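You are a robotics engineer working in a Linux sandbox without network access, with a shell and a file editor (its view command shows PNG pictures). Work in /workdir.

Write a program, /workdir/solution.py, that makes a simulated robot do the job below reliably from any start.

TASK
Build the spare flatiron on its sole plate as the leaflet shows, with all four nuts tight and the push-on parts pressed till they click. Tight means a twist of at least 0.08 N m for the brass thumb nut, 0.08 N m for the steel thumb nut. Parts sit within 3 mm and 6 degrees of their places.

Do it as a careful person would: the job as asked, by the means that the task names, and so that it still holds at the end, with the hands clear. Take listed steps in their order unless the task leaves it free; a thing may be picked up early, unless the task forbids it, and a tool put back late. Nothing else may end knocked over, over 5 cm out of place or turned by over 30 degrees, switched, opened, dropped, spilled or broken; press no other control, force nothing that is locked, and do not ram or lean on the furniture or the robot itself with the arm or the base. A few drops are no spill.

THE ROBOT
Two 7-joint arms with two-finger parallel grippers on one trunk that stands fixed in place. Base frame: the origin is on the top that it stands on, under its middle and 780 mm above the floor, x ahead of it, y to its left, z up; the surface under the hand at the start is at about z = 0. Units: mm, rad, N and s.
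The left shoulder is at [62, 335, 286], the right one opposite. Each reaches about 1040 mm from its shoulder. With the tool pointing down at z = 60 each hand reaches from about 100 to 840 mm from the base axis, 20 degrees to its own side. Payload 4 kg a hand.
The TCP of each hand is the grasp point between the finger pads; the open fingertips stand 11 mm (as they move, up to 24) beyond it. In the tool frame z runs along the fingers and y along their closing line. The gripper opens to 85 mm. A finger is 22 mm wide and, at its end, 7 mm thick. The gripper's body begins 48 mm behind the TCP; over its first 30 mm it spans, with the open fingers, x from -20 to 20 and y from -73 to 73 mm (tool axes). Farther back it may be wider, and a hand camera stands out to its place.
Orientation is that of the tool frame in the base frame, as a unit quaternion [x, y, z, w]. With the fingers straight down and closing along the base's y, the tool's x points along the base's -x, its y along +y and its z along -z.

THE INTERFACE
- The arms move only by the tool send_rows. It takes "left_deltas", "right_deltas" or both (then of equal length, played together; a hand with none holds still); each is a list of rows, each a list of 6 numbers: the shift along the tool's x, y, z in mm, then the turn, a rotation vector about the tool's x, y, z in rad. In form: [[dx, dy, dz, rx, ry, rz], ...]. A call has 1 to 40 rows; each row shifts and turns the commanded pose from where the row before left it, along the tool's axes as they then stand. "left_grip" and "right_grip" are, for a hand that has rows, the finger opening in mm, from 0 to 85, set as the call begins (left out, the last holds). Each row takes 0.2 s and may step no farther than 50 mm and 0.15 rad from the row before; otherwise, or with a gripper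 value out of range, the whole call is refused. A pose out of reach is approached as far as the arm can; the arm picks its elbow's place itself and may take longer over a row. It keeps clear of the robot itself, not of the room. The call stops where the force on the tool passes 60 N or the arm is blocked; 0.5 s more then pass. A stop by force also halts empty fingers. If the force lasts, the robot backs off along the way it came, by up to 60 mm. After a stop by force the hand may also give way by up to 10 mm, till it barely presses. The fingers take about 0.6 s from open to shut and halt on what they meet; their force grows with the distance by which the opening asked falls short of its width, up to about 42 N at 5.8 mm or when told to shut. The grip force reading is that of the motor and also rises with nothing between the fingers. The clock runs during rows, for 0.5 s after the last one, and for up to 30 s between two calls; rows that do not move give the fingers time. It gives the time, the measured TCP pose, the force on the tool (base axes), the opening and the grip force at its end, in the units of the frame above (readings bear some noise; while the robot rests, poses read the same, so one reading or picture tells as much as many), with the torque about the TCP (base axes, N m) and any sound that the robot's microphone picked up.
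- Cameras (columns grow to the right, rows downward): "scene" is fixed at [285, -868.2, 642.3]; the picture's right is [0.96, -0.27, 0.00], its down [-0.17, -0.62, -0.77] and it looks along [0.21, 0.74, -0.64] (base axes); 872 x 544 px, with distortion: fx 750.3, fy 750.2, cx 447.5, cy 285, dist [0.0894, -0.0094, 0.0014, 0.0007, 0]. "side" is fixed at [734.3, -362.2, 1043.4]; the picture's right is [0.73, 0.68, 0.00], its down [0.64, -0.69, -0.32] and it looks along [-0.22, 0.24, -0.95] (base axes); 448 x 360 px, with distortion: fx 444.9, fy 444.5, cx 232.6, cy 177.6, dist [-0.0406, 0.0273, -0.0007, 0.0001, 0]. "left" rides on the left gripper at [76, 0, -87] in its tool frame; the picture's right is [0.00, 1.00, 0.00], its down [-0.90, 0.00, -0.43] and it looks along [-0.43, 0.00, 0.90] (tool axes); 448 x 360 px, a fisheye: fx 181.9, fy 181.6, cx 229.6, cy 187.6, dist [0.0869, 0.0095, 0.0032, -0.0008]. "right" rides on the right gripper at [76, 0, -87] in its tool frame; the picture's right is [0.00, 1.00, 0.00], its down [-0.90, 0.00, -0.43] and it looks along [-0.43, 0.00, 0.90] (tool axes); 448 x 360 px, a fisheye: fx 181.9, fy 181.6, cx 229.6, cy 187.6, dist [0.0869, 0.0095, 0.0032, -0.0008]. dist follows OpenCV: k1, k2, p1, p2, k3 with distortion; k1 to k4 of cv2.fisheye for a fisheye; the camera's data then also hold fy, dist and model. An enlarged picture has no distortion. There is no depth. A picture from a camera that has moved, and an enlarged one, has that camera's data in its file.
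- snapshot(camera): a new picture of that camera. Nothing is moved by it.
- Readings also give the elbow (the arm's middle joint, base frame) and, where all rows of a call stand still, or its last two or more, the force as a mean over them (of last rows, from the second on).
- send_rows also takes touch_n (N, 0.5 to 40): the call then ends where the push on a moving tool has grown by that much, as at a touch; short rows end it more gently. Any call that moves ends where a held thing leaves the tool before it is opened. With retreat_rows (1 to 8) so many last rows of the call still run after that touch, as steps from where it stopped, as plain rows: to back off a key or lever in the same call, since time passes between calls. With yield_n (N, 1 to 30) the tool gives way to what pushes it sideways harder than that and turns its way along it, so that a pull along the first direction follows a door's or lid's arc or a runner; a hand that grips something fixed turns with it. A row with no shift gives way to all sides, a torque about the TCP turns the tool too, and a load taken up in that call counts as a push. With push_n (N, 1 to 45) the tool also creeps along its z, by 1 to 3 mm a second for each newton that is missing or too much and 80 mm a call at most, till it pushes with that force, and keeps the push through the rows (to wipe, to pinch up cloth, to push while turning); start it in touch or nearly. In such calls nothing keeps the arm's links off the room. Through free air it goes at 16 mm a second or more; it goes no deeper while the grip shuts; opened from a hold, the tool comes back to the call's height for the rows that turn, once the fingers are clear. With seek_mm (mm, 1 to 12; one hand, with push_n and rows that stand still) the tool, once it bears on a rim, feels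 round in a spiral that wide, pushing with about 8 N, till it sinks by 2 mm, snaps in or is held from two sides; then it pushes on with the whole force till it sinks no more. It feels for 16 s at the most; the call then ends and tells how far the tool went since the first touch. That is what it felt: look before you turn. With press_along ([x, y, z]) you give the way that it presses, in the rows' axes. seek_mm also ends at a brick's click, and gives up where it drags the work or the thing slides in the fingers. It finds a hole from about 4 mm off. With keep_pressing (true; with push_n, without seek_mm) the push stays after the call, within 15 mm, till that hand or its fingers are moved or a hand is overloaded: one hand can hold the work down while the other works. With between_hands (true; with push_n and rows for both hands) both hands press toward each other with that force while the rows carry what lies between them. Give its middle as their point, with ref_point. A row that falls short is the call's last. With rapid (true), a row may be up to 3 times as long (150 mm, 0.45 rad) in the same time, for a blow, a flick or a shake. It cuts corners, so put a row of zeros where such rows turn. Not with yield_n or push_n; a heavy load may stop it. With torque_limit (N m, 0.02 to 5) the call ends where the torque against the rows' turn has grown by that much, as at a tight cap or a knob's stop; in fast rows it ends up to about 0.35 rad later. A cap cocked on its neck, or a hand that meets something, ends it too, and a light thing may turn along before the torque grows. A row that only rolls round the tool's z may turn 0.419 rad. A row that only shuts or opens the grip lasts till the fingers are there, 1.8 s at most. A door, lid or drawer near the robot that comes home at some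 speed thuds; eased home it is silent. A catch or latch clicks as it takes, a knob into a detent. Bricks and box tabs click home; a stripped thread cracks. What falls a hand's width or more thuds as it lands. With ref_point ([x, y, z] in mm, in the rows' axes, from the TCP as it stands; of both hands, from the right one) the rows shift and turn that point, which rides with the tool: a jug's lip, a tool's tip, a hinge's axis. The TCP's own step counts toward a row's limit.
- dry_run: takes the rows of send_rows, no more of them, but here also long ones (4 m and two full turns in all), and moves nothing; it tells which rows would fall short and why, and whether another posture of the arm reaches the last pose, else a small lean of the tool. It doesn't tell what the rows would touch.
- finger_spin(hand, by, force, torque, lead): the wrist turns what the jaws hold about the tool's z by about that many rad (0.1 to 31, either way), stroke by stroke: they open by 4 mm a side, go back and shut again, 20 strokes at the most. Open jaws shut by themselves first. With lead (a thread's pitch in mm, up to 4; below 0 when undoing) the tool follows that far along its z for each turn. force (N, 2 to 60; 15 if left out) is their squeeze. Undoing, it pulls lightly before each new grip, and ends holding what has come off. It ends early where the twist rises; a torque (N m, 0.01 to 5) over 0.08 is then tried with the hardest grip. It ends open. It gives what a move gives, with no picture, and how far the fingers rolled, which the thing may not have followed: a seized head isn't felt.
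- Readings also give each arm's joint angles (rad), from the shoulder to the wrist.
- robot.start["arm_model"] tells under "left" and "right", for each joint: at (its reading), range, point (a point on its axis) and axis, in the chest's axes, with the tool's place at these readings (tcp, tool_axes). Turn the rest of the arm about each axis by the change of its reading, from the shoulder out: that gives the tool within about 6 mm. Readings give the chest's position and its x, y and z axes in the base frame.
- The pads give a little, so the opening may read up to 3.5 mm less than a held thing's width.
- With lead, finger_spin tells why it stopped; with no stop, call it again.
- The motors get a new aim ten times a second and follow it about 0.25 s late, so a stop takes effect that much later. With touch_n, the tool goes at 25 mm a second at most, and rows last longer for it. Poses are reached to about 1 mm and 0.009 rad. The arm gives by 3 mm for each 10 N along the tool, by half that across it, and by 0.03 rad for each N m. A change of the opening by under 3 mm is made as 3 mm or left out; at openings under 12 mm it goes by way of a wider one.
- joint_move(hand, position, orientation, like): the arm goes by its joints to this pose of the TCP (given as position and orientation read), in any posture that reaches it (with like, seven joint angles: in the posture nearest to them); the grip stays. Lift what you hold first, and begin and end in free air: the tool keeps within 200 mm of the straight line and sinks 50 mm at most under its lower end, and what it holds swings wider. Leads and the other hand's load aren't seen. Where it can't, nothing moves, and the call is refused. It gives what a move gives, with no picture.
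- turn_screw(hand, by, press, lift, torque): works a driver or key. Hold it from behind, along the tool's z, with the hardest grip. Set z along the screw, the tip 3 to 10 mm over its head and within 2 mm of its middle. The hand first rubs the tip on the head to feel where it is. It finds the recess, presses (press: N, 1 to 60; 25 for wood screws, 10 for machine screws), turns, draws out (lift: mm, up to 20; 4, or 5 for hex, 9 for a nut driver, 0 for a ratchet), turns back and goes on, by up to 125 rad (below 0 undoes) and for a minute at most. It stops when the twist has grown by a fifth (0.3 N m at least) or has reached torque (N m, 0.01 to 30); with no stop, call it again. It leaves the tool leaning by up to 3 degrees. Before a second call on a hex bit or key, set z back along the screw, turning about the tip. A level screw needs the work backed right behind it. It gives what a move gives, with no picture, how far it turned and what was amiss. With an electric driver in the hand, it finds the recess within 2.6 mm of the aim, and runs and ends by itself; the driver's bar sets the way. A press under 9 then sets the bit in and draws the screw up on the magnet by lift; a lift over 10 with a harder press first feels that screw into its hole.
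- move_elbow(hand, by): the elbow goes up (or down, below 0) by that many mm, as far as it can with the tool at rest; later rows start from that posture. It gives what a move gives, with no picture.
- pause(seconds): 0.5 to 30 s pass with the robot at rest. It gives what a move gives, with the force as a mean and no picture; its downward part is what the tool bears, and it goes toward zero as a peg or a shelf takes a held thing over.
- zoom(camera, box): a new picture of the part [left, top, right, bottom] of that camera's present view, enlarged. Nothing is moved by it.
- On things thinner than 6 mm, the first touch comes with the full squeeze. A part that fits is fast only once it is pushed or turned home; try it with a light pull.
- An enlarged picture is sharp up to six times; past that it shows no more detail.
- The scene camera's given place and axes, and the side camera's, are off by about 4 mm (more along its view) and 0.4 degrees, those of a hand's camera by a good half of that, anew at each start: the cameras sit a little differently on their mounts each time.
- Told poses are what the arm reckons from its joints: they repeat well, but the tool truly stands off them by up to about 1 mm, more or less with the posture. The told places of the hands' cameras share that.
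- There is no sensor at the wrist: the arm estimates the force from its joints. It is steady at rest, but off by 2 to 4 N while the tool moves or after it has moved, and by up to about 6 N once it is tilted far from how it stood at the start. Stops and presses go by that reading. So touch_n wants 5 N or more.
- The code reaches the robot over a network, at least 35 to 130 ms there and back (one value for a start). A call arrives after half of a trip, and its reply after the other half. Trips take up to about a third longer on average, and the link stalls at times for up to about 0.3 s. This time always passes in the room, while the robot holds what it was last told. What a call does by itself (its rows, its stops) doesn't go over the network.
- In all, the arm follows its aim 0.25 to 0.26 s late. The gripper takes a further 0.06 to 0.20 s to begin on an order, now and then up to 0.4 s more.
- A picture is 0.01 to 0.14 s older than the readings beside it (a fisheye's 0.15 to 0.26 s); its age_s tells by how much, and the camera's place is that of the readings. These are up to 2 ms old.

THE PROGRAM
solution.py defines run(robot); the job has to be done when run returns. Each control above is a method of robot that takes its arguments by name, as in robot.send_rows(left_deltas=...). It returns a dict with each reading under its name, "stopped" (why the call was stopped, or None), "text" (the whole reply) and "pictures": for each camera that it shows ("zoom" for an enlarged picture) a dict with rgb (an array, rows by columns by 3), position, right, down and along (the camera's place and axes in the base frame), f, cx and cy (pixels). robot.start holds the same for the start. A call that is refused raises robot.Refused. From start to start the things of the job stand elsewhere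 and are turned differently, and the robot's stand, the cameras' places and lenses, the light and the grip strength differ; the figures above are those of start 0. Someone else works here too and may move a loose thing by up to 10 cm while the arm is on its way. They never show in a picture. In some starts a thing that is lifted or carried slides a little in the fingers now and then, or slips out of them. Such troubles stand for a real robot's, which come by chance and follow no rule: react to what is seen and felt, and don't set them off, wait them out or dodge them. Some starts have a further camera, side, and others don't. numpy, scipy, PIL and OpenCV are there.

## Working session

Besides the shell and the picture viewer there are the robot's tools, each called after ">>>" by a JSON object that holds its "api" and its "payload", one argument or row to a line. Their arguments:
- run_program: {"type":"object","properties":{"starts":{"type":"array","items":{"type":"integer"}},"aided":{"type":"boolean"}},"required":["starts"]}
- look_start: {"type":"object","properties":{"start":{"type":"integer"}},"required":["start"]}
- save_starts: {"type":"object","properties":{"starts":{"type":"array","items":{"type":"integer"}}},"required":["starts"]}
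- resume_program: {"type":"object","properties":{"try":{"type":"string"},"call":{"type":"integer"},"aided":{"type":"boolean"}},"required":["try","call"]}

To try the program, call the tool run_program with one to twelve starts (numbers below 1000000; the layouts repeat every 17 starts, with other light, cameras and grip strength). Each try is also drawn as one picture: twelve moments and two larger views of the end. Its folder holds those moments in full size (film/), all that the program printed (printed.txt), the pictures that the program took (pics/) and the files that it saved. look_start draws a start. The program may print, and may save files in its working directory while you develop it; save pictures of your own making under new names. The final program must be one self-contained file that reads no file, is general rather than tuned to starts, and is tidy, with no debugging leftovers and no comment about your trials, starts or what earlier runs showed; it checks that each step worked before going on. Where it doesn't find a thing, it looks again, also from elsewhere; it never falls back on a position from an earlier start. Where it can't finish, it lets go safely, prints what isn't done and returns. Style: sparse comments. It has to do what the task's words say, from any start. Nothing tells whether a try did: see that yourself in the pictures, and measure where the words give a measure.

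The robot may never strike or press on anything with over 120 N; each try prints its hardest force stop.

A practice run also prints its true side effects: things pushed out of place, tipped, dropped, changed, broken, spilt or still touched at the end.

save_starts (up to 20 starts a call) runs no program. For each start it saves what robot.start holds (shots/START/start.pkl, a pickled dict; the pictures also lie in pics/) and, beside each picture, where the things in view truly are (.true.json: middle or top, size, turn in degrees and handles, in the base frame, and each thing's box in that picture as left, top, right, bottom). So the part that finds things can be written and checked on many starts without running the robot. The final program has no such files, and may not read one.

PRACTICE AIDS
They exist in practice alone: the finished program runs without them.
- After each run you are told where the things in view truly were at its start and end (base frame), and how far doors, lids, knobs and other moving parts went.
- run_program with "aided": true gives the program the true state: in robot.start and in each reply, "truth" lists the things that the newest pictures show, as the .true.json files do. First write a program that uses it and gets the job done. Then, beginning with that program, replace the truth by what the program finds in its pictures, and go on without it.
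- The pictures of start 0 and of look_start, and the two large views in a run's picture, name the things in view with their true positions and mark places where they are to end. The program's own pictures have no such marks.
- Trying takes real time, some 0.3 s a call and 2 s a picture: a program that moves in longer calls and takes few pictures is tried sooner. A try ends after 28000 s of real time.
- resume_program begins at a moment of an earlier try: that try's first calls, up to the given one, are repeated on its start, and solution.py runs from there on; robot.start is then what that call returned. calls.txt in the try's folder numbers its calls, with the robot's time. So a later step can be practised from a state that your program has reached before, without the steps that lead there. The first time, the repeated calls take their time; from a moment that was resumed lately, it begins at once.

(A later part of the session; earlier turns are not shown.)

```bash
cd /workdir && cat src/e_plan.py src/f_find.py
```

```text
PITCHES = rad(np.array([0, 12, -12, 23, -23, 33, -33, 39, -39, 45, -45, 51, -51, 56, -56]))
HEADINGS = rad(np.arange(0, 360, 15))
SLACK, GAP = 10, 1.0


def lifted(T, height):
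    return moved(T, (0, 0, height))


def backed(T, distance):
    return T @ shift(0, 0, -distance)


def between(A, B, long_way, step):
    """Poses from A to B with the hand's lean and heading changing evenly."""
    leans = [swing(-Z, T[:3, 2]) for T in (A, B)]
    a, b = (heading(S.T @ T[:3, 0]) for S, T in zip(leans, (A, B)))
    d = wrap(b - a)
    d -= long_way * np.copysign(2 * np.pi, d)
    u, v = map(rotvec, leans)
    n = int(max(np.linalg.norm((B - A)[:3, 3]) / step, (abs(d) + np.linalg.norm(v - u)) / 0.135)) + 1
    return np.array([pose(turn(u + t * (v - u)) @ downward(a + t * d), (A + t * (B - A))[:3, 3])
                     for t in np.linspace(0, 1, n + 1)])


def arch(heights):
    """The lowest concave line over these heights."""
    out, k = np.array(heights, float), np.arange(len(heights))
    for i in k:
        for j in k[i + 2:]:
            out[i:j] = np.maximum(out[i:j], np.interp(k[i:j], [i, j], [heights[i], heights[j]]))
    return out


class Grasp:
    def __init__(self, body, hold, T, merit):
        self.body, self.hold, self.merit = body, hold, merit
        self.inner = inv(body.pose) @ T
        self.opening = min(hold.width + SLACK, 85)
        self.arm = self.goal = None

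    @property
    def pose(self):
        return self.body.pose @ self.inner

    @property
    def sink(self):
        """How far the fingertips reach below the part's base."""
        ends = [(x, y * self.hold.width / 2, tip(self.hold.width)) for x in (PAD_HALF, -PAD_HALF) for y in (1, -1)]
        return -carry(self.inner, ends)[:, 2].min()


class World:
    """The board, all that is known to stand on or round it, and the ways between."""

    def __init__(self, arms, T):
        self.arms, self.board, self.bodies = arms, Body(BOARD, T), []
        hx, hy = BOARD_HALF + [5, 10]
        behind = Shape(500).loft([ring(oblong(260, 150, 1, 1) + [0, hy + 175], -9),
                                  ring(oblong(260, 90, 1, 1) + [0, hy + 235], 310)])
        behind.prism(oblong(150, hy + 200, 1, 1) + [hx + 220, 200], -9, 110)
        behind.prism(oblong(200, 150, 1, 1) + [hx - 50, hy + 220], -9, 110)
        self.behind = Body(Kind('surroundings', behind, []), T)
        post = Kind('arm base', Shape(500).lathe([(58, 0), (58, 340)], n=12), [])
        self.posts = [Body(post, shift(*arm.shoulder[:2], 0)) for arm in arms]

    def floor(self, points, margin=1.2):
        local = carry(inv(self.board.pose), points)
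        top = self.board.pose[2, 3]
        return np.where((np.abs(local[..., :2]) < BOARD_HALF + margin).all(-1), top, top - BOARD_THICKNESS)

    def clearance(self, poses, balls, skip=(), cap=8.0, bodies=None):
        """For each pose, how far the balls that ride with it stay from everything."""
        points = carry_all(poses, balls[:, :3]) if balls.ndim == 2 else balls[..., :3]
        radii = np.broadcast_to(balls[..., 3], points.shape[:2])
        gaps = np.full(radii.shape, float(cap))
        for body in [self.board, self.behind, *self.posts, *self.bodies] if bodies is None else bodies:
            if body in skip:
                continue
            if body is self.board:
                gaps = np.minimum(gaps, points[..., 2] - radii - body.pose[2, 3] + BOARD_THICKNESS)
            corners = carry(body.pose, body.shape.corners)
            near = points[..., 2] - radii < corners[:, 2].max() + cap
            for k in (0, 1):
                near &= (points[..., k] + radii > corners[:, k].min() - cap) & (points[..., k] - radii < corners[:, k].max() + cap)
            if near.any():
                gaps[near] = np.minimum(gaps[near], body.shape.distance(carry(inv(body.pose), points[near])) - radii[near])
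        return gaps.min(1)

    def postures(self, arm, poses):
        """The best joint angles for each pose, and their merit (below 0: none will do)."""
        q, room, elbow, wrist = arm.solve(poses)
        merit = np.minimum(room, 0.55) + 0.45 - 0.22 * np.abs(np.tile(SWIVELS, 2)) - 0.12 * (q[..., 5] < 0)
        merit -= np.maximum(0, 0.3 - np.abs(q[..., 5]))
        good = room > 0.09
        links = [wrist[good] + t * (elbow - wrist)[good] for t in (0.2, 0.45, 0.7, 1)] + [(elbow[good] + arm.shoulder) / 2]
        balls = np.concatenate([np.stack(links, 1), np.full((good.sum(), 5, 1), 65.0)], -1)
        good[good] = (self.clearance(None, balls, bodies=[self.behind]) > 0) & (balls[..., 2].min(1) > 170)
        merit = np.where(good, np.maximum(merit, 0.01), -1)
        i, k = np.arange(len(poses)), merit.argmax(1)
        return q[i, k], merit[i, k], elbow[i, k]

    def route(self, arm, goal, balls, skip, step):
        """Paths from the hand to the goal, as low as is safe, the likelier first."""
        options = []
        for long_way in (0, 1):
            path = between(arm.aim, goal, long_way, step)
            room = arm.solve(path, SWIVELS[3:6])[1]
            room = room[:, :3] if arm.reading('joint angles')[5] > 0 else room[:, 3:]
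            q7 = arm.solve(path, [0.0])[0][:, 0, 6]
            jumps = np.abs(np.diff(q7)).max() > 2
            options.append((jumps + (room.max(1).min() < 0.05) + 0.5 * long_way, path))
        for _, path in sorted(options, key=lambda o: o[0]):
            raises = np.r_[0:100:10, 100:260:25]
            grid = np.array([lifted(T, h) for T in path for h in raises])
            tight = self.clearance(grid, balls, skip, 15).reshape(len(path), -1) < 14
            need = np.where(tight, np.r_[raises[1:], raises[-1]], 0).max(1)
            need = np.maximum(need, np.maximum(np.r_[need[1:], 0], np.r_[0, need[:-1]]))
            over = [lifted(T, h) for T, h in zip(path, arch(need))]
            yield over[:1] * (2 if need[0] else 0) + over[1:] + ([over[-1], goal] if need[-1] else [])

    def grasps(self, body, wanted, shallow):
        """Ways to pinch the body; wanted(hold, lean) picks by the angle between the hand and the part's axis."""
        R, found = body.pose[:3, :3], []
        for hold in body.kind.holds:
            if hold.line is None:
                level = unit(np.cross(Z, R[:, 2])) if body.tilt > 0.05 else unit(np.cross(R[:, 2], X))
                lines = [turn(R[:, 2], a) @ level for a in HEADINGS]
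            else:
                lines = [R @ hold.line, -R @ hold.line]
            for line in lines:
                if abs(line[2]) > 0.55:
                    continue
                down = unit(line * line[2] - Z)
                ways = [turn(line, a) @ down for a in PITCHES]
                if abs(line @ R[:, 2]) < 0.01 and body.tilt < 0.7:
                    ways = [-R[:, 2]] + [w for w in ways if angle(w, -R[:, 2]) > 0.05]
                for way in ways:
                    if wanted(hold, angle(way, -R[:, 2])):
                        found += self.pad_places(body, hold, np.c_[np.cross(line, way), line, way], shallow)
        return found

    def pad_places(self, body, hold, R, shallow):
        """For a hand turned to R, the best depth at each offset along the pads' width."""
        middle = carry(body.pose, hold.middle)
        x, _, z = ((carry(body.pose, hold.patch) - middle) @ R).T
        s, e = np.meshgrid(np.arange(-12, 12.1, 2), np.arange(-2, 14.1, 0.5), indexing='ij')
        inside = (np.abs(x - s[..., None]) < PAD_HALF - 0.4) & (z < e[..., None] - 0.2)
        n = np.maximum(inside.sum(-1), 1)
        mx, mz = inside @ x / n, inside @ z / n
        cover = np.sqrt(12 * np.maximum(inside @ (x * x + z * z) / n - mx * mx - mz * mz, 0))
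        bite = np.minimum(e - mz, PAD_HALF - np.abs(mx - s))
        ends = [(a, side * (hold.width / 2 + b), 0) for a in (-PAD_HALF, 0, PAD_HALF) for side in (1, -1)
                for b in (0, SLACK / 2, SLACK / 2 + PAD_THICK)]
        ends = middle + (np.stack([s, 0 * s, e], -1)[..., None, :] + ends) @ R.T
        sink = -carry(inv(body.pose), ends)[..., 2].min(-1)
        good = (ends[..., 2] - self.floor(ends) > GAP).all(-1) & (cover > 3.5) & (bite > 1.1)
        merit = np.minimum(cover, 16) / 4 + np.minimum(bite, 5) / 1.5 - np.abs(s) / 15 - e / 50
        merit = np.where(good, merit - shallow * np.maximum(sink + GAP, 0), -99)
        return [Grasp(body, hold, pose(R, middle + R @ [s[i, j], 0, e[i, j] - tip(hold.width)]), merit[i, j])
                for i, j in enumerate(merit.argmax(1)) if merit[i, j] > 0]

    def rate(self, arm, poses, grasp, skip=(), lift=0.0):
        """The merit of standing at each pose with the fingers parted (-99: not possible)."""
        merit = self.postures(arm, poses)[1]
        good = merit > 0
        above = np.array([lifted(T, lift) if lift else backed(T, 45) for T in poses[good]]).reshape(-1, 4, 4)
        merit[good] = np.minimum(merit[good], self.postures(arm, above)[1])
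        good = merit > 0
        balls = gripper_balls(grasp.opening, grasp.hold.width)
        free = np.zeros(len(poses))
        ground = self.clearance(poses[good], balls, bodies=[self.board])
        body = self.clearance(poses[good], balls[balls[:, 3] > 5], bodies=[self.board]) - 2
        free[good] = np.min([self.clearance(poses[good], balls, [self.board, *skip], 5), body, np.where(ground > 0.5, 5, 0)], 0)
        return np.where(good & (free > 0.6), 4 * merit + 2 * np.sqrt(np.maximum(free, 0)), -99)

    def choose(self, grasps, goals, active, lift):
        """The best of the grasps, with an arm and one of goals(grasp), a list of (pose of the part, bonus)."""
        options = []
        for arm in self.arms:
            for hold in {g.hold for g in grasps}:
                same = [g for g in grasps if g.hold is hold]
                poses = np.array([g.pose for g in same])
                for g, T, merit in zip(same, poses, self.rate(arm, poses, same[0])):
                    if merit > 0:
                        ease = (arm is active) * (1.2 - 0.35 * apart(arm.aim, T)[1]) - 1.2 * angle(T[:3, 2], -Z)
                        ease += 2.5 * (arm is self.arms[0])
                        options.append((g.merit + merit + ease, arm, g))
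        best, seen = (-50, None), {}
        for merit, arm, g in sorted(options, key=lambda o: -o[0]):
            if merit + 8.5 < best[0] or len(seen) > 150:
                break
            flat = pose(turn(Z, -heading(g.inner[:3, 1]))) if g.body.kind.turns == 0 else np.eye(4)
            key = arm.side, (flat @ g.inner).round(1).tobytes()
            if key not in seen:
                places, bonus = goals(g, flat)
                merits = self.rate(arm, places @ g.inner, g, [g.body], lift) + bonus if len(places) else [-99]
                seen[key] = np.max(merits), places[np.argmax(merits)] @ inv(flat) if len(places) else None
            if merit + seen[key][0] > best[0]:
                best = merit + seen[key][0], (g, arm, seen[key][1] @ flat)
        if best[1] is None:
            return None
        g, g.arm, g.goal = best[1]
        return g


# Colours as they show when the board's wood shows as given here, and how far their lightness strays.
PAINTS = {'wood': (0.815, 0.66, 0.485, 0.3), 'red': (0.97, 0.32, 0.35, 0.4), 'brass': (0.69, 0.54, 0.2, 0.5),
          'yellow': (0.87, 0.72, 0.27, 0.4), 'brown': (0.55, 0.39, 0.31, 0.35), 'beige': (0.85, 0.77, 0.59, 0.35),
          'white': (0.95, 0.93, 0.85, 0.3), 'metal': (0.64, 0.62, 0.58, 0.6), 'black': (0.24, 0.24, 0.24, 0.45),
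          'green': (0.28, 0.55, 0.3, 0.45), 'blue': (0.3, 0.47, 0.8, 0.45), 'orange': (0.93, 0.5, 0.18, 0.4),
          'grey': (0.48, 0.48, 0.48, 0.35)}
REGION = np.array([[-450, -225], [450, 180]])


def tint(rgb):
    """Lightness and two measures of hue."""
    return np.log(np.asarray(rgb, np.float32) + 0.08) @ OPPONENT.T


def likeness(tints, colour):
    light, *hue = tint(PAINTS[colour][:3])
    share = np.clip(tints[..., 1:] @ hue / (np.dot(hue, hue) + 1e-6), 0.6, 1.3)
    off = np.square(tints[..., 1:] - share[..., None] * hue).sum(-1) / (0.13 + 0.1 * np.linalg.norm(hue)) ** 2
    return 1 / (1 + off + np.square((tints[..., 0] - light) / PAINTS[colour][3]) / 2)


def balance(views, board):
    """Gains that bring the board's wood to its known colour."""
    points = carry(board, np.mgrid[-360:361:8, -150:151:8, 0:1].reshape(3, -1).T)
    seen = np.vstack([view.pick(view.rgb, view.project(points))[view.inside(view.project(points))] for view in views])
    return PAINTS['wood'][:3] / np.median(seen[woody(seen[None])[0]], 0)


def woody(rgb):
    hue, saturation, _ = cv2.split(cv2.cvtColor(rgb.astype(np.float32) / 255, cv2.COLOR_RGB2HSV))
    return (hue > 20) & (hue < 55) & (saturation > 0.25) & (saturation < 0.7)


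def skin_in_sight(shape, eye):
    skin = shape.skin
    k = np.flatnonzero(np.sum(unit(eye - skin[:, :3]) * skin[:, 3:], 1) > 0.4)
    return k[~shape.blocks(skin[k, :3], eye)]


def thinned(k, most):
    return k[np.linspace(0, len(k) - 1, min(most, len(k))).astype(int)]


def colour_match(shape, T, views, screens=()):
    """How like its colours the shape's skin looks, each point in the view that suits it best."""
    best = np.full(len(shape.skin), np.nan)
    for view in views:
        k = skin_in_sight(shape, carry(inv(T), view.eye))
        k = k[view.shows(carry(T, shape.skin[k, :3]), screens)]
        for colour in set(shape.colours[k]):
            same = k[shape.colours[k] == colour]
            tints = tint(view.pick(view.rgb, view.project(carry(T, shape.skin[same, :3]))) * view.gains)
            best[same] = np.fmax(best[same], likeness(tints, colour))
    return float(np.nanmean(best)) if np.isfinite(best).any() else 0.0


@lru_cache(None)
def rests(kind):
    """The turns in which a part lies steadily on something level."""
    corners = kind.shape.corners - kind.shape.skin[:, :3].mean(0)
    downs = np.unique(ConvexHull(corners).equations[:, :3].round(3), axis=0)
    if kind.turns == 0:
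        downs = np.c_[np.hypot(*downs[:, :2].T), 0 * downs[:, 0], downs[:, 2]]
    found = []
    for down in sorted(unit(downs), key=lambda d: (corners @ d).max()):
        R = swing(down, -Z)
        ways = (0, np.pi) if kind.turns == 0 else HEADINGS[::3]
        nearby = np.array([(np.sin(0.2) * np.cos(a), np.sin(0.2) * np.sin(a), -np.cos(0.2)) for a in ways]) @ R
        if (corners @ nearby.T).max(0).min() > (corners @ down).max() and all(angle(R[2], F[2]) > 0.4 for F in found):
            found.append(R)
    return found


class Stencil:
    """The level edges and the skin of a resting part as seen from above, round a point well inside its colour."""

    def __init__(self, kind, R, leaning):
        self.R, self.leaning = R, leaning
        shape, eye = kind.shape, kind.middle + 1e4 * R[2]
        k = shape.contour(eye)
        edges = shape.edges[k[np.abs(shape.edges[k, 3:6] @ R[2]) < 0.5]]
        points = edges[:, :3] @ R.T
        chosen = [0]
        while len(chosen) < 36:
            chosen.append(np.linalg.norm(points[:, None, :2] - points[chosen, :2], axis=-1).min(1).argmax())
        k = skin_in_sight(shape, eye)
        self.colour = max(set(shape.colours[k]), key=list(shape.colours[k]).count)
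        skin = shape.skin[k[shape.colours[k] == self.colour], :3] @ R.T
        inner = np.linalg.norm(skin[:, None, :2] - points[:, :2], axis=-1).min(1)
        anchor = skin[np.argmax(np.minimum(inner, 8) - 0.05 * np.linalg.norm(skin - skin.mean(0), axis=1))]
        self.origin = np.r_[anchor[:2], (shape.corners @ R[2]).min()]
        self.height = anchor[2] - self.origin[2]
        self.points, self.skin = points[chosen] - self.origin, thinned(skin, 12) - self.origin
        self.ways = heading((edges[chosen, 3:6] @ R.T).T) + np.pi / 2
        self.span = np.linalg.norm(self.points[:, :2], axis=1).max()
        self.round = kind.turns == 0 and abs(R[2, 2]) > 0.99


@lru_cache(None)
def stencils(kind):
    found = [Stencil(kind, R, False) for R in rests(kind)]
    for flat in found[:3 if kind.turns == 0 else 1]:
        axes = (Y,) if flat.round else (Y, -Y) if kind.turns == 0 else (Y, -Y, X, -X)
        found += [Stencil(kind, turn(axis, min(0.42, 9 / kind.radius)) @ flat.R, True) for axis in axes]
    return found


class Sweep:
    """Edge directions and the least glaring colour that the views show, at each point of a grid over the board."""

    def __init__(self, views, frame, low, high, cell):
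        self.frame, self.low, self.cell = frame, np.array(low, float), np.array([cell, cell, 2 * cell])
        xs, ys, zs = (np.arange(a, b, s) for a, b, s in zip(low, high, self.cell))
        self.plane = np.stack(np.meshgrid(xs, ys, [0.0], indexing='ij'), -1)[:, :, 0]
        size = len(zs), len(xs), len(ys)
        self.edges, count = np.zeros(size + (2,), np.float32), np.zeros(size + (1,), np.float32)
        self.tints = np.full(size + (3,), 9, np.float32)
        for view in views:
            image = tint(cv2.GaussianBlur(view.rgb * view.gains, (0, 0), cell / 1.5))
            for k, z in enumerate(zs):
                i, j = 8 * np.argwhere(view.shows(carry(frame, self.plane[::8, ::8] + z * Z).reshape(-1, 3))
                                       .reshape(self.plane[::8, ::8].shape[:2])).T
                if len(i) < 4:
                    continue
                box = k, slice(max(0, i.min() - 8), i.max() + 8), slice(max(0, j.min() - 8), j.max() + 8)
                uv = view.project(carry(frame, self.plane[box[1:]] + z * Z))
                tints, seen = view.pick(image, uv), view.inside(uv)[..., None]
                gx, gy = (cv2.Sobel(tints, -1, a, b, scale=1 / 8) for a, b in ((0, 1), (1, 0)))
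                xx, yy, xy = (cv2.GaussianBlur(g.sum(-1), (0, 0), 0.7) for g in (gx * gx, gy * gy, gx * gy))
                self.edges[box] += seen * np.stack([xx - yy, 2 * xy], -1) / (xx + yy + 0.04 ** 2)[..., None]
                count[box] += seen
                self.tints[box] = np.where(seen & (tints[..., :1] < self.tints[box][..., :1]), tints, self.tints[box])
        self.edges /= np.maximum(count, 1.5)
        self.strength = np.abs(self.edges).sum(-1)

    def floors(self, bodies):
        """For each cell, the layer at which the table or the bodies on it end."""
        floor = np.zeros(self.plane.shape[:2], np.uint8)
        for body in bodies:
            corners = (carry(inv(self.frame) @ body.pose, body.shape.corners) - self.low) / self.cell
            for piece in np.split(corners, body.shape.ends[:-1]):
                mask = cv2.fillConvexPoly(0 * floor, cv2.convexHull(piece[:, 1::-1].round().astype(np.int32)), 1)
                floor = np.maximum(floor, mask * np.uint8(np.clip(round(piece[:, 2].max()), 0, 255)))
        return floor

    def find(self, kind, floor, allowed):
        """The likeliest poses of such a part, resting on the floor or leaning on its steps."""
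        found, paints = [], {}
        layers = np.arange(len(self.tints))
        for stencil in stencils(kind):
            if stencil.colour not in paints:
                paints[stencil.colour] = likeness(self.tints, stencil.colour).astype(np.float32)
            paint = paints[stencil.colour]
            side = 2 * int(0.7 * stencil.span / self.cell[0]) + 1
            low, high = (grow(floor, np.ones((side, side))) for grow in (cv2.erode, cv2.dilate))
            k = layers[:, None, None]
            if stencil.leaning:
                free = (k >= low) & (k <= low + 1) & (high > low + 1)
            else:
                free = (k == floor) | (k == high)
            top = np.minimum(layers + int(round(stencil.height / self.cell[2])), layers[-1])
            busy = np.array([cv2.blur(strength, (side, side)) for strength in self.strength])
            hope = ((paint * np.minimum(busy, 0.3))[top] * free * allowed).ravel()
            n = 1 if stencil.round else int(np.pi * stencil.span / self.cell[0] / 1.2)
            cells = np.flatnonzero(hope > 0.03)
            cells = cells[np.argsort(-hope[cells])[:int(stencil.span * (3e3 if stencil.leaning else 1e4) / n)]]
            if not len(cells):
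                continue
            strides, scores = np.array([paint.shape[2], 1, paint[0].size]), []
            for yaw in np.arange(n) * 2 * np.pi / n:
                edge, skin = (cells[:, None] + np.round(p @ turn(Z, -yaw) / self.cell).astype(int) @ strides
                              for p in (stencil.points, stencil.skin))
                ways = np.c_[np.cos(2 * (stencil.ways + yaw)), np.sin(2 * (stencil.ways + yaw))].astype(np.float32)
                outline = self.edges.reshape(-1, 2).take(edge, 0, mode='clip').reshape(len(cells), -1) @ ways.ravel()
                scores.append(outline / len(ways) * (0.3 + paint.take(skin, mode='clip').mean(1)))
            scores = np.array(scores)
            places = np.transpose(np.unravel_index(cells, paint.shape))[:, [1, 2, 0]] * self.cell + self.low
            for _ in range(3):
                a, k = np.unravel_index(scores.argmax(), scores.shape)
                T = self.frame @ pose(turn(Z, a * 2 * np.pi / n), places[k]) @ pose(stencil.R, -stencil.origin)
                found.append((scores[a, k], T))
                scores[:, np.linalg.norm(places[:, :2] - places[k, :2], axis=1) < stencil.span] = -1
        return [T for score, T in sorted(found, key=lambda f: -f[0])[:10] if score > 0.2]


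def overlap(a, b):
    """The share of either body's skin that lies well inside the other."""
    if np.linalg.norm(a.middle - b.middle) > a.kind.radius + b.kind.radius:
        return 0.0
    skins = [(q, carry(inv(q.pose) @ p.pose, thinned(p.shape.skin, 200)[:, :3])) for p, q in ((a, b), (b, a))]
    same = np.linalg.norm(a.middle - b.middle) < min(a.kind.size.min(), b.kind.size.min()) * 0.6
    return max(same, *(np.mean(q.shape.distance(points) < -1.5) for q, points in skins))


def credit(body, views, screens):
    """How well the pictures bear out the body's edges and colours."""
    return support(body.shape, body.pose, views, screens) * np.sqrt(colour_match(body.shape, body.pose, views, screens))


def search(views, board, known, wanted, region, on_top):
    """Finds the wanted kinds of part among the known bodies, the large ones first."""
    found, wanted = [], list(wanted)
    for cell, height in ((3, 90), (1.5, 45)):
        kinds = {kind for kind in wanted if (kind.radius > 40) == (cell == 3)}
        if not kinds:
            continue
        others = known + found
        if on_top:
            height += max(carry(inv(board.pose) @ b.pose, b.shape.corners)[:, 2].max() for b in others)
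        sweep = Sweep(views, board.pose, (*region[0], -BOARD_THICKNESS), (*region[1], height), cell)
        floor = sweep.floors([board] + others)
        allowed = on_top or cell == 3 or sweep.floors(others) == 0
        screens, options = [(b.shape, b.pose, -1) for b in others], []
        for kind in kinds:
            for T in sweep.find(kind, floor, allowed):
                near = [view for view in views if view.inside(view.project(carry(T, kind.middle)), -kind.radius)]
                lean = min(0.2, 3 / kind.radius)
                body = Body(kind, fit(kind.shape, T, near, (2 * cell, 3, 2, 1.5, 1, 1), [3, 3, 2, lean, lean, 0.2], screens=screens))
                options.append((credit(body, near, screens), body))
        for score, body in sorted(options, key=lambda o: -o[0]):
            if score > 0.3 and body.kind in wanted and all(overlap(body, b) < 0.1 for b in known + found):
                body.score = score  #dev
                wanted.remove(body.kind)
                found.append(body)
        search.options = getattr(search, 'options', []) + options  #dev
    return found
```

```bash
cd /workdir && cat src/g_job.py
```

```text
def at_rest(kind, R):
    """The nearest way for the part to rest on something level."""
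    up = R[2]
    if kind.turns == 0 and abs(up[2]) < 0.75:
        face = unit(up * [1, 1, 0])
    else:
        face = np.eye(3)[np.abs(up).argmax()] * np.sign(up[np.abs(up).argmax()])
    return swing(R @ face, Z) @ R


def resting(kind, R, place):
    """The pose with this turn that has the part's middle over the place and its underside on it."""
    return pose(R, np.r_[place[:2] - (R @ kind.middle)[:2], place[2] - (kind.shape.corners @ R[2]).min()])


class Builder:
    def __init__(self, rig, world, sole):
        self.rig, self.world, self.sole = rig, world, sole
        self.active, self.built, self.fixed = None, {}, [sole]

    def screens(self, *but):
        return [(b.shape, b.pose, 0.3) for b in self.world.bodies if b not in but]

    def park(self, arm):
        side = np.sign(arm.shoulder[1])
        T = pose(downward(side * 0.4), arm.shoulder + [300, side * 130, 45])
        if apart(arm.aim, T)[0] > 20:
            self.travel(arm, T)

    def take_over(self, arm):
        if arm is not self.active:
            for other in self.rig.arms:
                if other is not arm:
                    self.park(other)
            self.active = arm

    def travel(self, arm, goal, grasp=None, grip=None, still=0):
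        """Takes the hand to the goal, over whatever lies between."""
        width = max(arm.width, grip or 0)
        balls, skip = gripper_balls(5 * round(width / 5), 5 * round(min(arm.width, grip or 85) / 5)), []
        if grasp:
            corners = carry(inv(grasp.inner), grasp.body.shape.corners)
            corners = corners[np.linspace(0, len(corners) - 1, min(len(corners), 70)).astype(int)]
            balls, skip = np.vstack([balls, np.c_[corners, np.ones(len(corners))]]), [grasp.body]
        self.mind_elbow(arm)
        posture = self.world.postures(arm, goal[None])[0][0]
        change = np.abs(posture - arm.reading('joint angles'))
        if abs(posture[1]) < 0.3:
            change[:3] *= 0.4
        step = 30 if grasp else 45
        if grasp or change.max() < 1.0:
            for path in self.world.route(arm, goal, balls, skip, step):
                if arm.can_follow(path):
                    return self.go(arm, *path, grip=grip, step=step, still=still)
        height = 60 + max(carry(b.pose, b.shape.corners)[:, 2].max() for b in self.world.bodies if b not in skip)
        start, end = (lifted(T, max(0, height - (carry(T, balls[:, :3])[:, 2] - balls[:, 3]).min())) for T in (arm.aim, goal))
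        if start[2, 3] > arm.aim[2, 3] or grip is not None:
            self.go(arm, start, grip=grip, step=step)
        if not arm.swing_to(end, posture):
            raise Trouble('the arm found no way')
        self.go(arm, goal, step=step, still=still)

    def mind_elbow(self, arm):
        arm.raise_elbow(self.world.postures(arm, arm.aim[None])[2][0, 2])

    def go(self, arm, *poses, **options):
        reply = arm.move(*poses, **options)
        if reply['stopped'] or apart(arm.pose, poses[-1])[0] > 6:
            raise Trouble(reply['stopped'] or 'the hand fell short')

    def vantage(self, arm, hover, offsets, balls, skip=()):
        """Of the poses at these offsets (hand's axes) from the hover, those that the hand can take."""
        poses = np.array([lifted(T, max(0, hover[2, 3] - T[2, 3])) for T in (hover @ shift(*o) for o in offsets)])
        halfway = np.array([moved(T, (hover - T)[:3, 3] / 2) for T in poses])
        free = np.minimum(*(self.world.clearance(p, balls, skip) for p in (poses, halfway)))
        return poses[(self.world.postures(arm, poses)[1] > 0) & (free > 3)]

    def observe(self, arm, kind, T):
        if kind.radius < 40:
            spots = [(kind.middle, kind.radius + 7)]
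        else:
            spots = [((x, 0, kind.size[2] * (0.5 if kind is HANDLE else 1)), 46 if kind is HANDLE else 40) for x in (48, -52)]
        return [view for view in (arm.look(carry(T, p), r) for p, r in spots) if view]

    def stereo(self, point, radius, distance):
        """Two enlarged pictures of the place, from well apart."""
        leans = [turn(turn(Z, a) @ X, tilt) for tilt in (0.15, 0.35, 0.55) for a in HEADINGS[::2]]
        poses = np.array([pose(L @ downward(a), point) for L in leans for a in HEADINGS[::2]]) @ shift(-20, 0, -distance)
        poses = poses[self.world.clearance(poses, gripper_balls(85, 0), cap=20) > 15]
        rays = unit((poses @ MOUNT)[:, :3, 3] - point)
        slant = np.arccos(rays[:, 2])
        pairs = 6 * np.minimum(np.arccos(np.clip(rays @ rays.T, -1, 1)), 0.8) - 3 * (slant[:, None] ** 2 + slant ** 2)
        pairs -= 0.5 * np.arccos(np.clip(poses[:, :3, 0] @ poses[:, :3, 0].T, -1, 1))
        options = []
        for arm in self.rig.arms:
            merit = self.world.postures(arm, poses)[1]
            merit = np.where(merit > 0, merit, -99)
            way = np.array([0.3 * apart(arm.aim, T)[1] + apart(arm.aim, T)[0] / 500 for T in poses])
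            total = pairs + merit + (merit - way)[:, None]
            options.append((total.max() + 0.6 * (arm is self.active) + 0.6 * (arm is self.rig.arms[0]), arm,
                            np.unravel_index(total.argmax(), total.shape)))
        merit, arm, pair = max(options, key=lambda o: o[0])
        views = []
        if merit > -50:
            self.take_over(arm)
            for T in poses[list(pair)]:
                self.travel(arm, T, grip=85, still=3)
                views.append(arm.look(point, radius))
        return views

    # Planning

    def seat_of(self, step):
        return (self.built[step.host] if step.host else self.sole).pose @ step.seat

    def plan_seat(self, step, body):
        kind = body.kind
        straight = kind.turns or kind.fit == 'screw' or body.tilt < 0.7

        def wanted(hold, lean):
            return hold is kind.holds[0] and (lean < 0.01 if straight else 0.6 < lean < 1.6)

        def goals(grasp, flat):
            spins = [0, np.pi][:kind.turns] or HEADINGS
            places = np.array([self.seat_of(step) @ pose(turn(Z, a)) @ flat for a in spins])
            return places, 0

        grasps = [g for g in self.world.grasps(body, wanted, 9) if g.sink < 0.05 - GAP]
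        return self.world.choose(grasps, goals, self.active, step.rise + 12)

    def spots(self, body):
        """Free places on the board, well within reach."""
        world = self.world
        hx, hy = BOARD_HALF - 45 - 0.4 * body.kind.radius
        places = carry(world.board.pose, [(x, y, 0) for x in np.arange(-hx, hx, 20) for y in np.arange(-hy, hy, 20)])
        free = np.min([b.shape.distance(carry(inv(b.pose), places + [0, 0, 6])) for b in world.bodies if b is not body], 0)
        away = np.linalg.norm(places - self.sole.pose[:3, 3], axis=1)
        merit = np.minimum(free - body.kind.radius, 45) - away / 12
        chosen = []
        for k in np.argsort(-merit):
            if free[k] > min(body.kind.radius + 15, 45) and all(np.linalg.norm(places[k] - c) > 70 for c in chosen):
                chosen.append(places[k])
                if len(chosen) == 4:
                    break
        return chosen

    def plan_move(self, body, stand):
        """A grasp and a free place to put the part down: upright, or as it lies now but handier."""
        kind, spots = body.kind, self.spots(body)
        R = np.eye(3) if stand else at_rest(kind, body.pose[:3, :3])
        places = np.array([resting(kind, turn(Z, a) @ R, p) for p in spots for a in HEADINGS[::2]])
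        bonus = np.repeat(-0.2 * np.arange(len(spots)), 12)
        outline = np.c_[kind.shape.corners[::5], np.zeros(len(kind.shape.corners[::5]))]
        bonus = np.where(self.world.clearance(places, outline, bodies=[b for b in self.world.bodies if b is not body], cap=20) > 12, bonus, -99)
        if abs(R[2, 2]) < 0.5:
            tops = places[:, :3, 2]
            hands = np.array([pose(np.c_[np.cross(np.cross(Z, t), -unit(t + Z)), np.cross(Z, t), -unit(t + Z)], T[:3, 3])
                              for t, T in zip(tops, places)])
            bonus += 5 * np.max([self.world.postures(arm, hands @ pose(turn(Z, a)))[1]
                                 for arm in self.rig.arms for a in (0, np.pi)], 0) - 5

        def wanted(hold, lean):
            if stand:
                return lean < 1.0 and (hold.line is None or hold.line[2] == 0)
            return hold.line is None or abs(hold.line @ R[2]) < 0.1

        def goals(grasp, flat):
            here = places
            if kind.turns == 0 and grasp.hold.line is None:
                line = places[0][:3, :3] @ grasp.inner[:3, 1]
                roll = np.arctan2(-line[2], np.cross(places[0][:3, 2], line)[2])
                here = places @ (flat if R[2, 2] > 0.5 else pose(turn(Z, wrap(2 * roll) / 2)))
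            ends = [(x, y * grasp.hold.width / 2, tip(grasp.hold.width)) for x in (PAD_HALF, -PAD_HALF) for y in (1, -1)]
            drop = max(0, spots[0][2] + GAP - carry(here[0] @ grasp.inner, ends)[:, 2].min())
            return np.array([lifted(T, drop) for T in here]), bonus - 0.1 * drop

        grasps = self.world.grasps(body, wanted, 0.5 if stand else 0)
        return self.world.choose(grasps, goals, self.active, 30) if spots else None

    def plan(self, step, body):
        """The next grasp, and whether it takes the part to its seat."""
        kind = body.kind
        flipped = body.pose @ pose(turn(X, np.pi), (0, 0, kind.size[2]))
        if kind.reversible and body.tilt > np.pi / 2:
            body.pose, flipped = flipped, body.pose
        grasp = self.plan_seat(step, body)
        if grasp:
            return grasp, True
        if body.tilt > 0.7:
            grasp = self.plan_move(body, True)
            if not grasp and kind.reversible:
                body.pose = flipped
                grasp = self.plan_move(body, True)
        return grasp or self.plan_move(body, False), False

    # Picking

    def measure(self, grasp):
        """Brings the hand over the part and fits its pose anew; tells whether it is still there."""
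        arm, body = grasp.arm, grasp.body
        hover = self.hover(grasp)
        balls = gripper_balls(grasp.opening, grasp.opening)
        aside = self.vantage(arm, hover, [(-55, 0, -10), (0, 50, -10), (0, -50, -10), (0, 0, -60)], balls)
        self.take_over(arm)
        views = []
        for T in [*aside[:1], hover]:
            if views:
                self.go(arm, T, still=3)
            else:
                self.travel(arm, T, grip=grasp.opening, still=3)
            views += self.observe(arm, body.kind, body.pose)
        screens = self.screens(body)
        fits = [fit(body.shape, T, views, (4, 3, 2, 1.5, 1, 0.7, 0.5, 0.5), [4, 4, 0.6, 0.02, 0.02, 0.1], screens=screens)
                for T in getattr(body, 'guesses', [body.pose])]
        scores = [support(body.shape, T, views, screens) for T in fits]
        T = fits[int(np.argmax(scores))]
        say('measure', body.kind.name, (carry(T, body.kind.middle) - body.middle), np.degrees(rotvec(T[:3, :3] @ body.pose[:3, :3].T)), np.array(scores))  #dev
        show('pick ' + body.kind.name, views, [(body, T)])  #dev
        level = at_rest(body.kind, T[:3, :3])
        if apart(pose(level), pose(T[:3, :3]))[1] < 0.035:
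            T = pose(level, carry(T, body.kind.middle) - level @ body.kind.middle)
        if body.kind.turns == 0:
            middle = carry(T, body.kind.middle)
            R = swing(body.pose[:3, 2], T[:3, 2]) @ body.pose[:3, :3]
            T = pose(R, middle - R @ body.kind.middle)
        body.pose = T
        body.guesses = [T]
        return max(scores) > 0.25

    def hover(self, grasp):
        depth = (carry(inv(grasp.inner), grasp.body.shape.corners)[:, 2]).min()
        return backed(grasp.pose, np.clip(tip(grasp.hold.width) - depth + 14, 30, 65))

    def pick(self, grasp):
        arm, body, hold = grasp.arm, grasp.body, grasp.hold
        self.go(arm, self.hover(grasp), backed(grasp.pose, 25), grip=grasp.opening)
        arm.move(grasp.pose, step=5, touch_n=8)
        if apart(arm.pose, grasp.pose)[0] > 2:
            raise Trouble('the fingers met something')
        arm.grip(0)
        say('grip', arm.width, arm.reading('finger_force'), arm.reading('contact_force'), (inv(grasp.pose) @ arm.pose)[:3, 3])  #dev
        if abs(arm.width - hold.width) > 4:
            raise Trouble('the fingers did not close on the part')
        held = inv(arm.pose) @ body.pose
        line = held[:3, :3] @ hold.line if hold.line is not None else unit(Y - held[:3, 2] * held[1, 2])
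        R = swing(line * np.sign(line[1]), Y) @ held[:3, :3]
        grasp.inner = inv(pose(R, carry(held, hold.middle) * [1, 0, 1] - R @ hold.middle))

    def check_hold(self, grasp, views):
        """Fits the part's pose in the hand."""
        for view in views:
            view.camera, view.screens = grasp.arm.mount, [(view.screens[0][0], np.eye(4), 0.6)]
        body, was = grasp.body, inv(grasp.inner)
        T = fit(body.shape, was, views, (2, 1.5, 1, 0.7, 0.5, 0.5), [0.6, 0.3, 0.4, 0.006, 0.02, 0.006], pivot=grasp.hold.middle)
        free = fit(body.shape, was, views, (3, 2, 1.5, 1, 0.7, 0.5, 0.5), [5, 2, 5, 0.1, 0.2, 0.1], pivot=grasp.hold.middle)  #dev
        for F in (T, free): say('held', carry(F, grasp.hold.middle) - carry(was, grasp.hold.middle), np.degrees(rotvec(F[:3, :3] @ was[:3, :3].T)), support(body.shape, F, views), grasp.arm.width)  #dev
        show('held ' + body.kind.name, views, [(body, T)])  #dev
        grasp.inner = inv(T)

    def let_go(self, grasp):
        arm = grasp.arm
        grasp.body.pose = arm.pose @ inv(grasp.inner)
        arm.move(grip=grasp.opening, still=2)
        self.go(arm, self.hover(grasp), still=3)

    def put_down(self, grasp):
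        arm, body = grasp.arm, grasp.body
        self.travel(arm, lifted(grasp.goal, 15) @ grasp.inner, grasp, still=3)
        self.check_hold(grasp, self.observe(arm, body.kind, arm.pose @ inv(grasp.inner)))
        arm.move(lifted(grasp.goal, -3) @ grasp.inner, step=3, touch_n=6)
        self.let_go(grasp)
        body.pose = resting(body.kind, at_rest(body.kind, body.pose[:3, :3]), np.r_[body.middle[:2], self.world.board.pose[2, 3]])
        body.guesses = [body.pose]

    # Seating

    def aim_at_pins(self, step, grasp, spin):
        """Looks at the pins from both sides and fits the pose of the part that bears them."""
        arm, body = grasp.arm, grasp.body
        host = self.built[step.host] if step.host else self.sole
        hover = lifted(self.seat_of(step) @ spin, step.rise + 12) @ grasp.inner
        out = 28 + (body.kind.size[1] if body.kind.radius > 40 else grasp.hold.width) * 0.65
        offsets = [(0, out, 0), (0, -out, 0), (-out, 0, 0), (0, out, -30), (0, -out, -30), (0, 0, -50)]
        places = self.vantage(arm, hover, offsets, gripper_balls(grasp.opening, grasp.hold.width), [body])[:2]
        views = []
        for T in sorted(places, key=lambda T: apart(T, arm.aim)[0]):
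            if views:
                self.go(arm, T, step=30, still=3)
            else:
                self.travel(arm, T, grasp, still=3)
            pins = carry(host.pose, step.pins - [0, 0, 4])
            if np.linalg.norm(pins[0] - pins[-1]) < 40:
                pins = [pins.mean(0)]
            for view in filter(None, (arm.look(p, 16 if len(step.pins) == len(pins) else 26) for p in pins)):
                view.screens.append((body.shape, view.tool @ inv(grasp.inner), 1.0))
                views.append(view)
        screens = self.screens(host, body)
        yaw = 0.01 if len(step.pins) > 1 else 1e-4
        T = fit(host.shape, host.pose, views, (2.5, 2, 1.5, 1, 0.7, 0.5, 0.4), [1.5, 1.5, 0.7, 1e-4, 1e-4, yaw],
                screens=screens, pivot=step.pins.mean(0))
        say('pins', carry(T, step.pins.mean(0)) - carry(host.pose, step.pins.mean(0)), np.degrees(rotvec(T[:3, :3] @ host.pose[:3, :3].T)), support(host.shape, T, views, screens))  #dev
        show('pins ' + body.kind.name, views, [(host, T)], screens)  #dev
        change = T @ inv(host.pose)
        for other in self.fixed:
            other.pose = change @ other.pose

    def offset(self, step, grasp):
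        """Where the held part's base is, from its seat."""
        return (grasp.arm.pose @ inv(grasp.inner) - self.seat_of(step))[:3, 3]

    def seat(self, name, step, grasp):
        arm, body = grasp.arm, grasp.body
        spin = pose((inv(self.seat_of(step)) @ grasp.goal)[:3, :3])
        self.aim_at_pins(step, grasp, spin)
        self.go(arm, lifted(self.seat_of(step) @ spin, step.rise + 8) @ grasp.inner, step=30, still=3)
        self.check_hold(grasp, self.observe(arm, body.kind, arm.pose @ inv(grasp.inner)))
        home = self.seat_of(step) @ spin
        self.go(arm, lifted(home, step.rise + 3) @ grasp.inner, step=4)
        say('over', self.offset(step, grasp), arm.reading('contact_force'))  #dev
        clicked = 'snap' in arm.move(lifted(home, -4) @ grasp.inner, step=4, touch_n=6)['text']
        say('touch', self.offset(step, grasp), arm.reading('contact_force'))  #dev
        clicked = clicked or body.kind.fit == 'push' and arm.press((8, 16, 24))
        self.let_go(grasp)
        if body.kind.fit == 'push' and not clicked:
            clicked = self.press_home(arm, body)
        views = self.observe(arm, body.kind, body.pose)
        screens = self.screens(body)
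        T = fit(body.shape, body.pose, views, (2, 1.5, 1, 0.7, 0.5), [0.4, 0.4, 2, 0.02, 0.02, 0.02], screens=screens)
        say('seated', (T - home)[:3, 3], np.degrees(rotvec(T[:3, :3] @ home[:3, :3].T)), support(body.shape, T, views, screens))  #dev
        show('seated ' + body.kind.name, views, [(body, T)], screens)  #dev
        body.pose = pose(home[:3, :3], T[:3, 3])
        self.built[name] = body
        self.fixed.append(body)

    def press_home(self, arm, body):
        """Presses on the part's top with the shut fingertips."""
        top = body.shape.corners[:, 2].max() if body.kind is not HANDLE else 64
        point = np.r_[carry(body.pose, (0, 0, 0))[:2], carry(body.pose, (0, 0, top))[2] + tip(0)]
        poses = np.array([pose(downward(a), point) for a in HEADINGS])
        merit = self.world.postures(arm, poses)[1] + self.world.clearance(poses, gripper_balls(0, 0), [body], 4) / 4
        merit -= [0.2 * apart(arm.aim, T)[1] for T in poses]
        T = poses[merit.argmax()]
        self.travel(arm, lifted(T, 25), grip=arm.width)
        self.go(arm, lifted(T, 8), grip=0, step=6, still=2)
        arm.move(lifted(T, -6), step=3, touch_n=6)
        say('top', (arm.pose - T)[:3, 3])  #dev
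        clicked = arm.press((12, 22, 32, 42, 50))
        self.go(arm, lifted(T, 25), step=10)
        arm.move(grip=40, still=3)
        return clicked

    # Tightening

    def plan_strokes(self, body, hub, balls):
        """The arm, the first heading and the length of the longest strokes that meet nothing."""
        yaws = np.arange(63) * 2 * np.pi / 63
        poses = np.array([pose(downward(-a), hub) for a in yaws])
        free = np.min([self.world.clearance(p, balls, [body]) for p in (poses, poses + shift(0, 0, 12) - np.eye(4))], 0) > 2
        options = []
        for arm in self.rig.arms:
            q, room = (v[:, 0] for v in arm.solve(poses, [0.0])[:2])
            good = np.tile(free & (room > 0.45), 2)
            for k in range(len(yaws)):
                n = min(np.argmin(np.r_[good[k:], False]) - 1, 28)
                merit = n + 12 * (arm is self.rig.arms[0]) - abs(q[(k + n // 2) % len(yaws), 6])
                if n > 5:
                    options.append((merit, arm, -yaws[k], n * yaws[1]))
        if not options:
            raise Trouble('there is no room to turn the nut')
        return max(options, key=lambda o: o[0])[1:]

    def inspect(self, arm, body, hover, guesses, spread):
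        """Fits a part's pose from pictures taken at and beside the hover pose."""
        balls = gripper_balls(5 * round(arm.width / 5), 25)
        views = []
        for T in [*self.vantage(arm, hover, [(-45, 0, -5), (0, 45, -5), (0, -45, -5), (0, 0, -60)], balls)[:1], hover]:
            self.travel(arm, T, still=3)
            views += self.observe(arm, body.kind, body.pose)
        screens = self.screens(body)
        fits = [fit(body.shape, T, views, (3, 2.5, 2, 1.5, 1, 0.7, 0.5, 0.5), spread, screens=screens) for T in guesses]
        scores = [support(body.shape, T, views, screens) for T in fits]
        show('inspect ' + body.kind.name, views, [(body, fits[np.argmax(scores)])], screens)  #dev
        return fits[np.argmax(scores)], max(scores)

    def tighten(self, name):
        """Turns the nut a turn farther than its height allows; it is tight when it has stayed behind, at its seat."""
        step, body = LEAFLET[name], self.built[name]
        width, seat = step.kind.holds[0].width, self.seat_of(step)
        opening, level = width + 8, seat[2, 3] + 2 + tip(width)
        arm, yaw, stroke = self.plan_strokes(body, np.r_[body.pose[:2, 3], level], gripper_balls(opening, width))
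        self.take_over(arm)
        say('strokes', arm.side, np.degrees(yaw), stroke)  #dev
        due = np.inf
        for _ in range(4):
            start = pose(downward(yaw), np.r_[body.pose[:2, 3], level])
            hover = lifted(start, step.kind.size[2] + 14)
            self.travel(arm, hover, grip=opening)
            guesses = [lifted(seat, h) for h in (0, 2.5, 5)]
            body.pose, score = self.inspect(arm, body, hover, guesses, [2, 2, 3, 1e-3, 1e-3, 1e-3])
            height = (body.pose - seat)[2, 3]
            say('nut', (body.pose - seat)[:3, 3], score, due)  #dev
            if due + 0.5 < height < 1.2:
                return
            start[:2, 3] = body.pose[:2, 3]
            self.go(arm, start, step=6)
            due, gone = -1.0, 0.0
            while height - gone * THREAD / (2 * np.pi) > due:
                turned = arm.roll(start, stroke, 0.3, width - 3)[0]
                arm.roll(start @ pose(turn(Z, turned)), -turned, 0.3, opening)
                self.mind_elbow(arm)
                gone += max(turned, 0.3)
            arm.roll(start, min(stroke, 0.9), 0.06, 0)
            twist_test(self, arm, width)  #dev
            arm.move(grip=opening, still=4)
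            self.go(arm, lifted(arm.aim, hover[2, 3] - level), step=15)
        raise Trouble('the nut did not come tight')

    def build(self, name):
        step = LEAFLET[name]
        body = min((b for b in self.world.bodies if b.kind is step.kind and b not in self.fixed), key=lambda b: b.tilt)
        for _ in range(4):
            grasp, direct = self.plan(step, body)
            if grasp is None:
                raise Trouble('no grasp')
            if not self.measure(grasp):
                raise Trouble('not there')
            grasp, direct = self.plan(step, body)
            if grasp is None:
                raise Trouble('no grasp')
            distance, twist = apart(grasp.arm.aim, self.hover(grasp))
            if distance > 25 or twist > 0.4:
                self.measure(grasp)
            say('plan', name, direct, grasp.arm.side, 'tool', grasp.pose[:3, 2], 'inner', grasp.inner[:3, 3], 'goal', (grasp.goal @ grasp.inner)[:3, [0, 2]].T.ravel())  #dev
            self.pick(grasp)
            if direct:
                self.seat(name, step, grasp)
                checkpoint('on ' + name, self)  #dev
                return self.tighten(name) if step.kind.fit == 'screw' else None
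            self.put_down(grasp)
        raise Trouble('no way to the seat')
```

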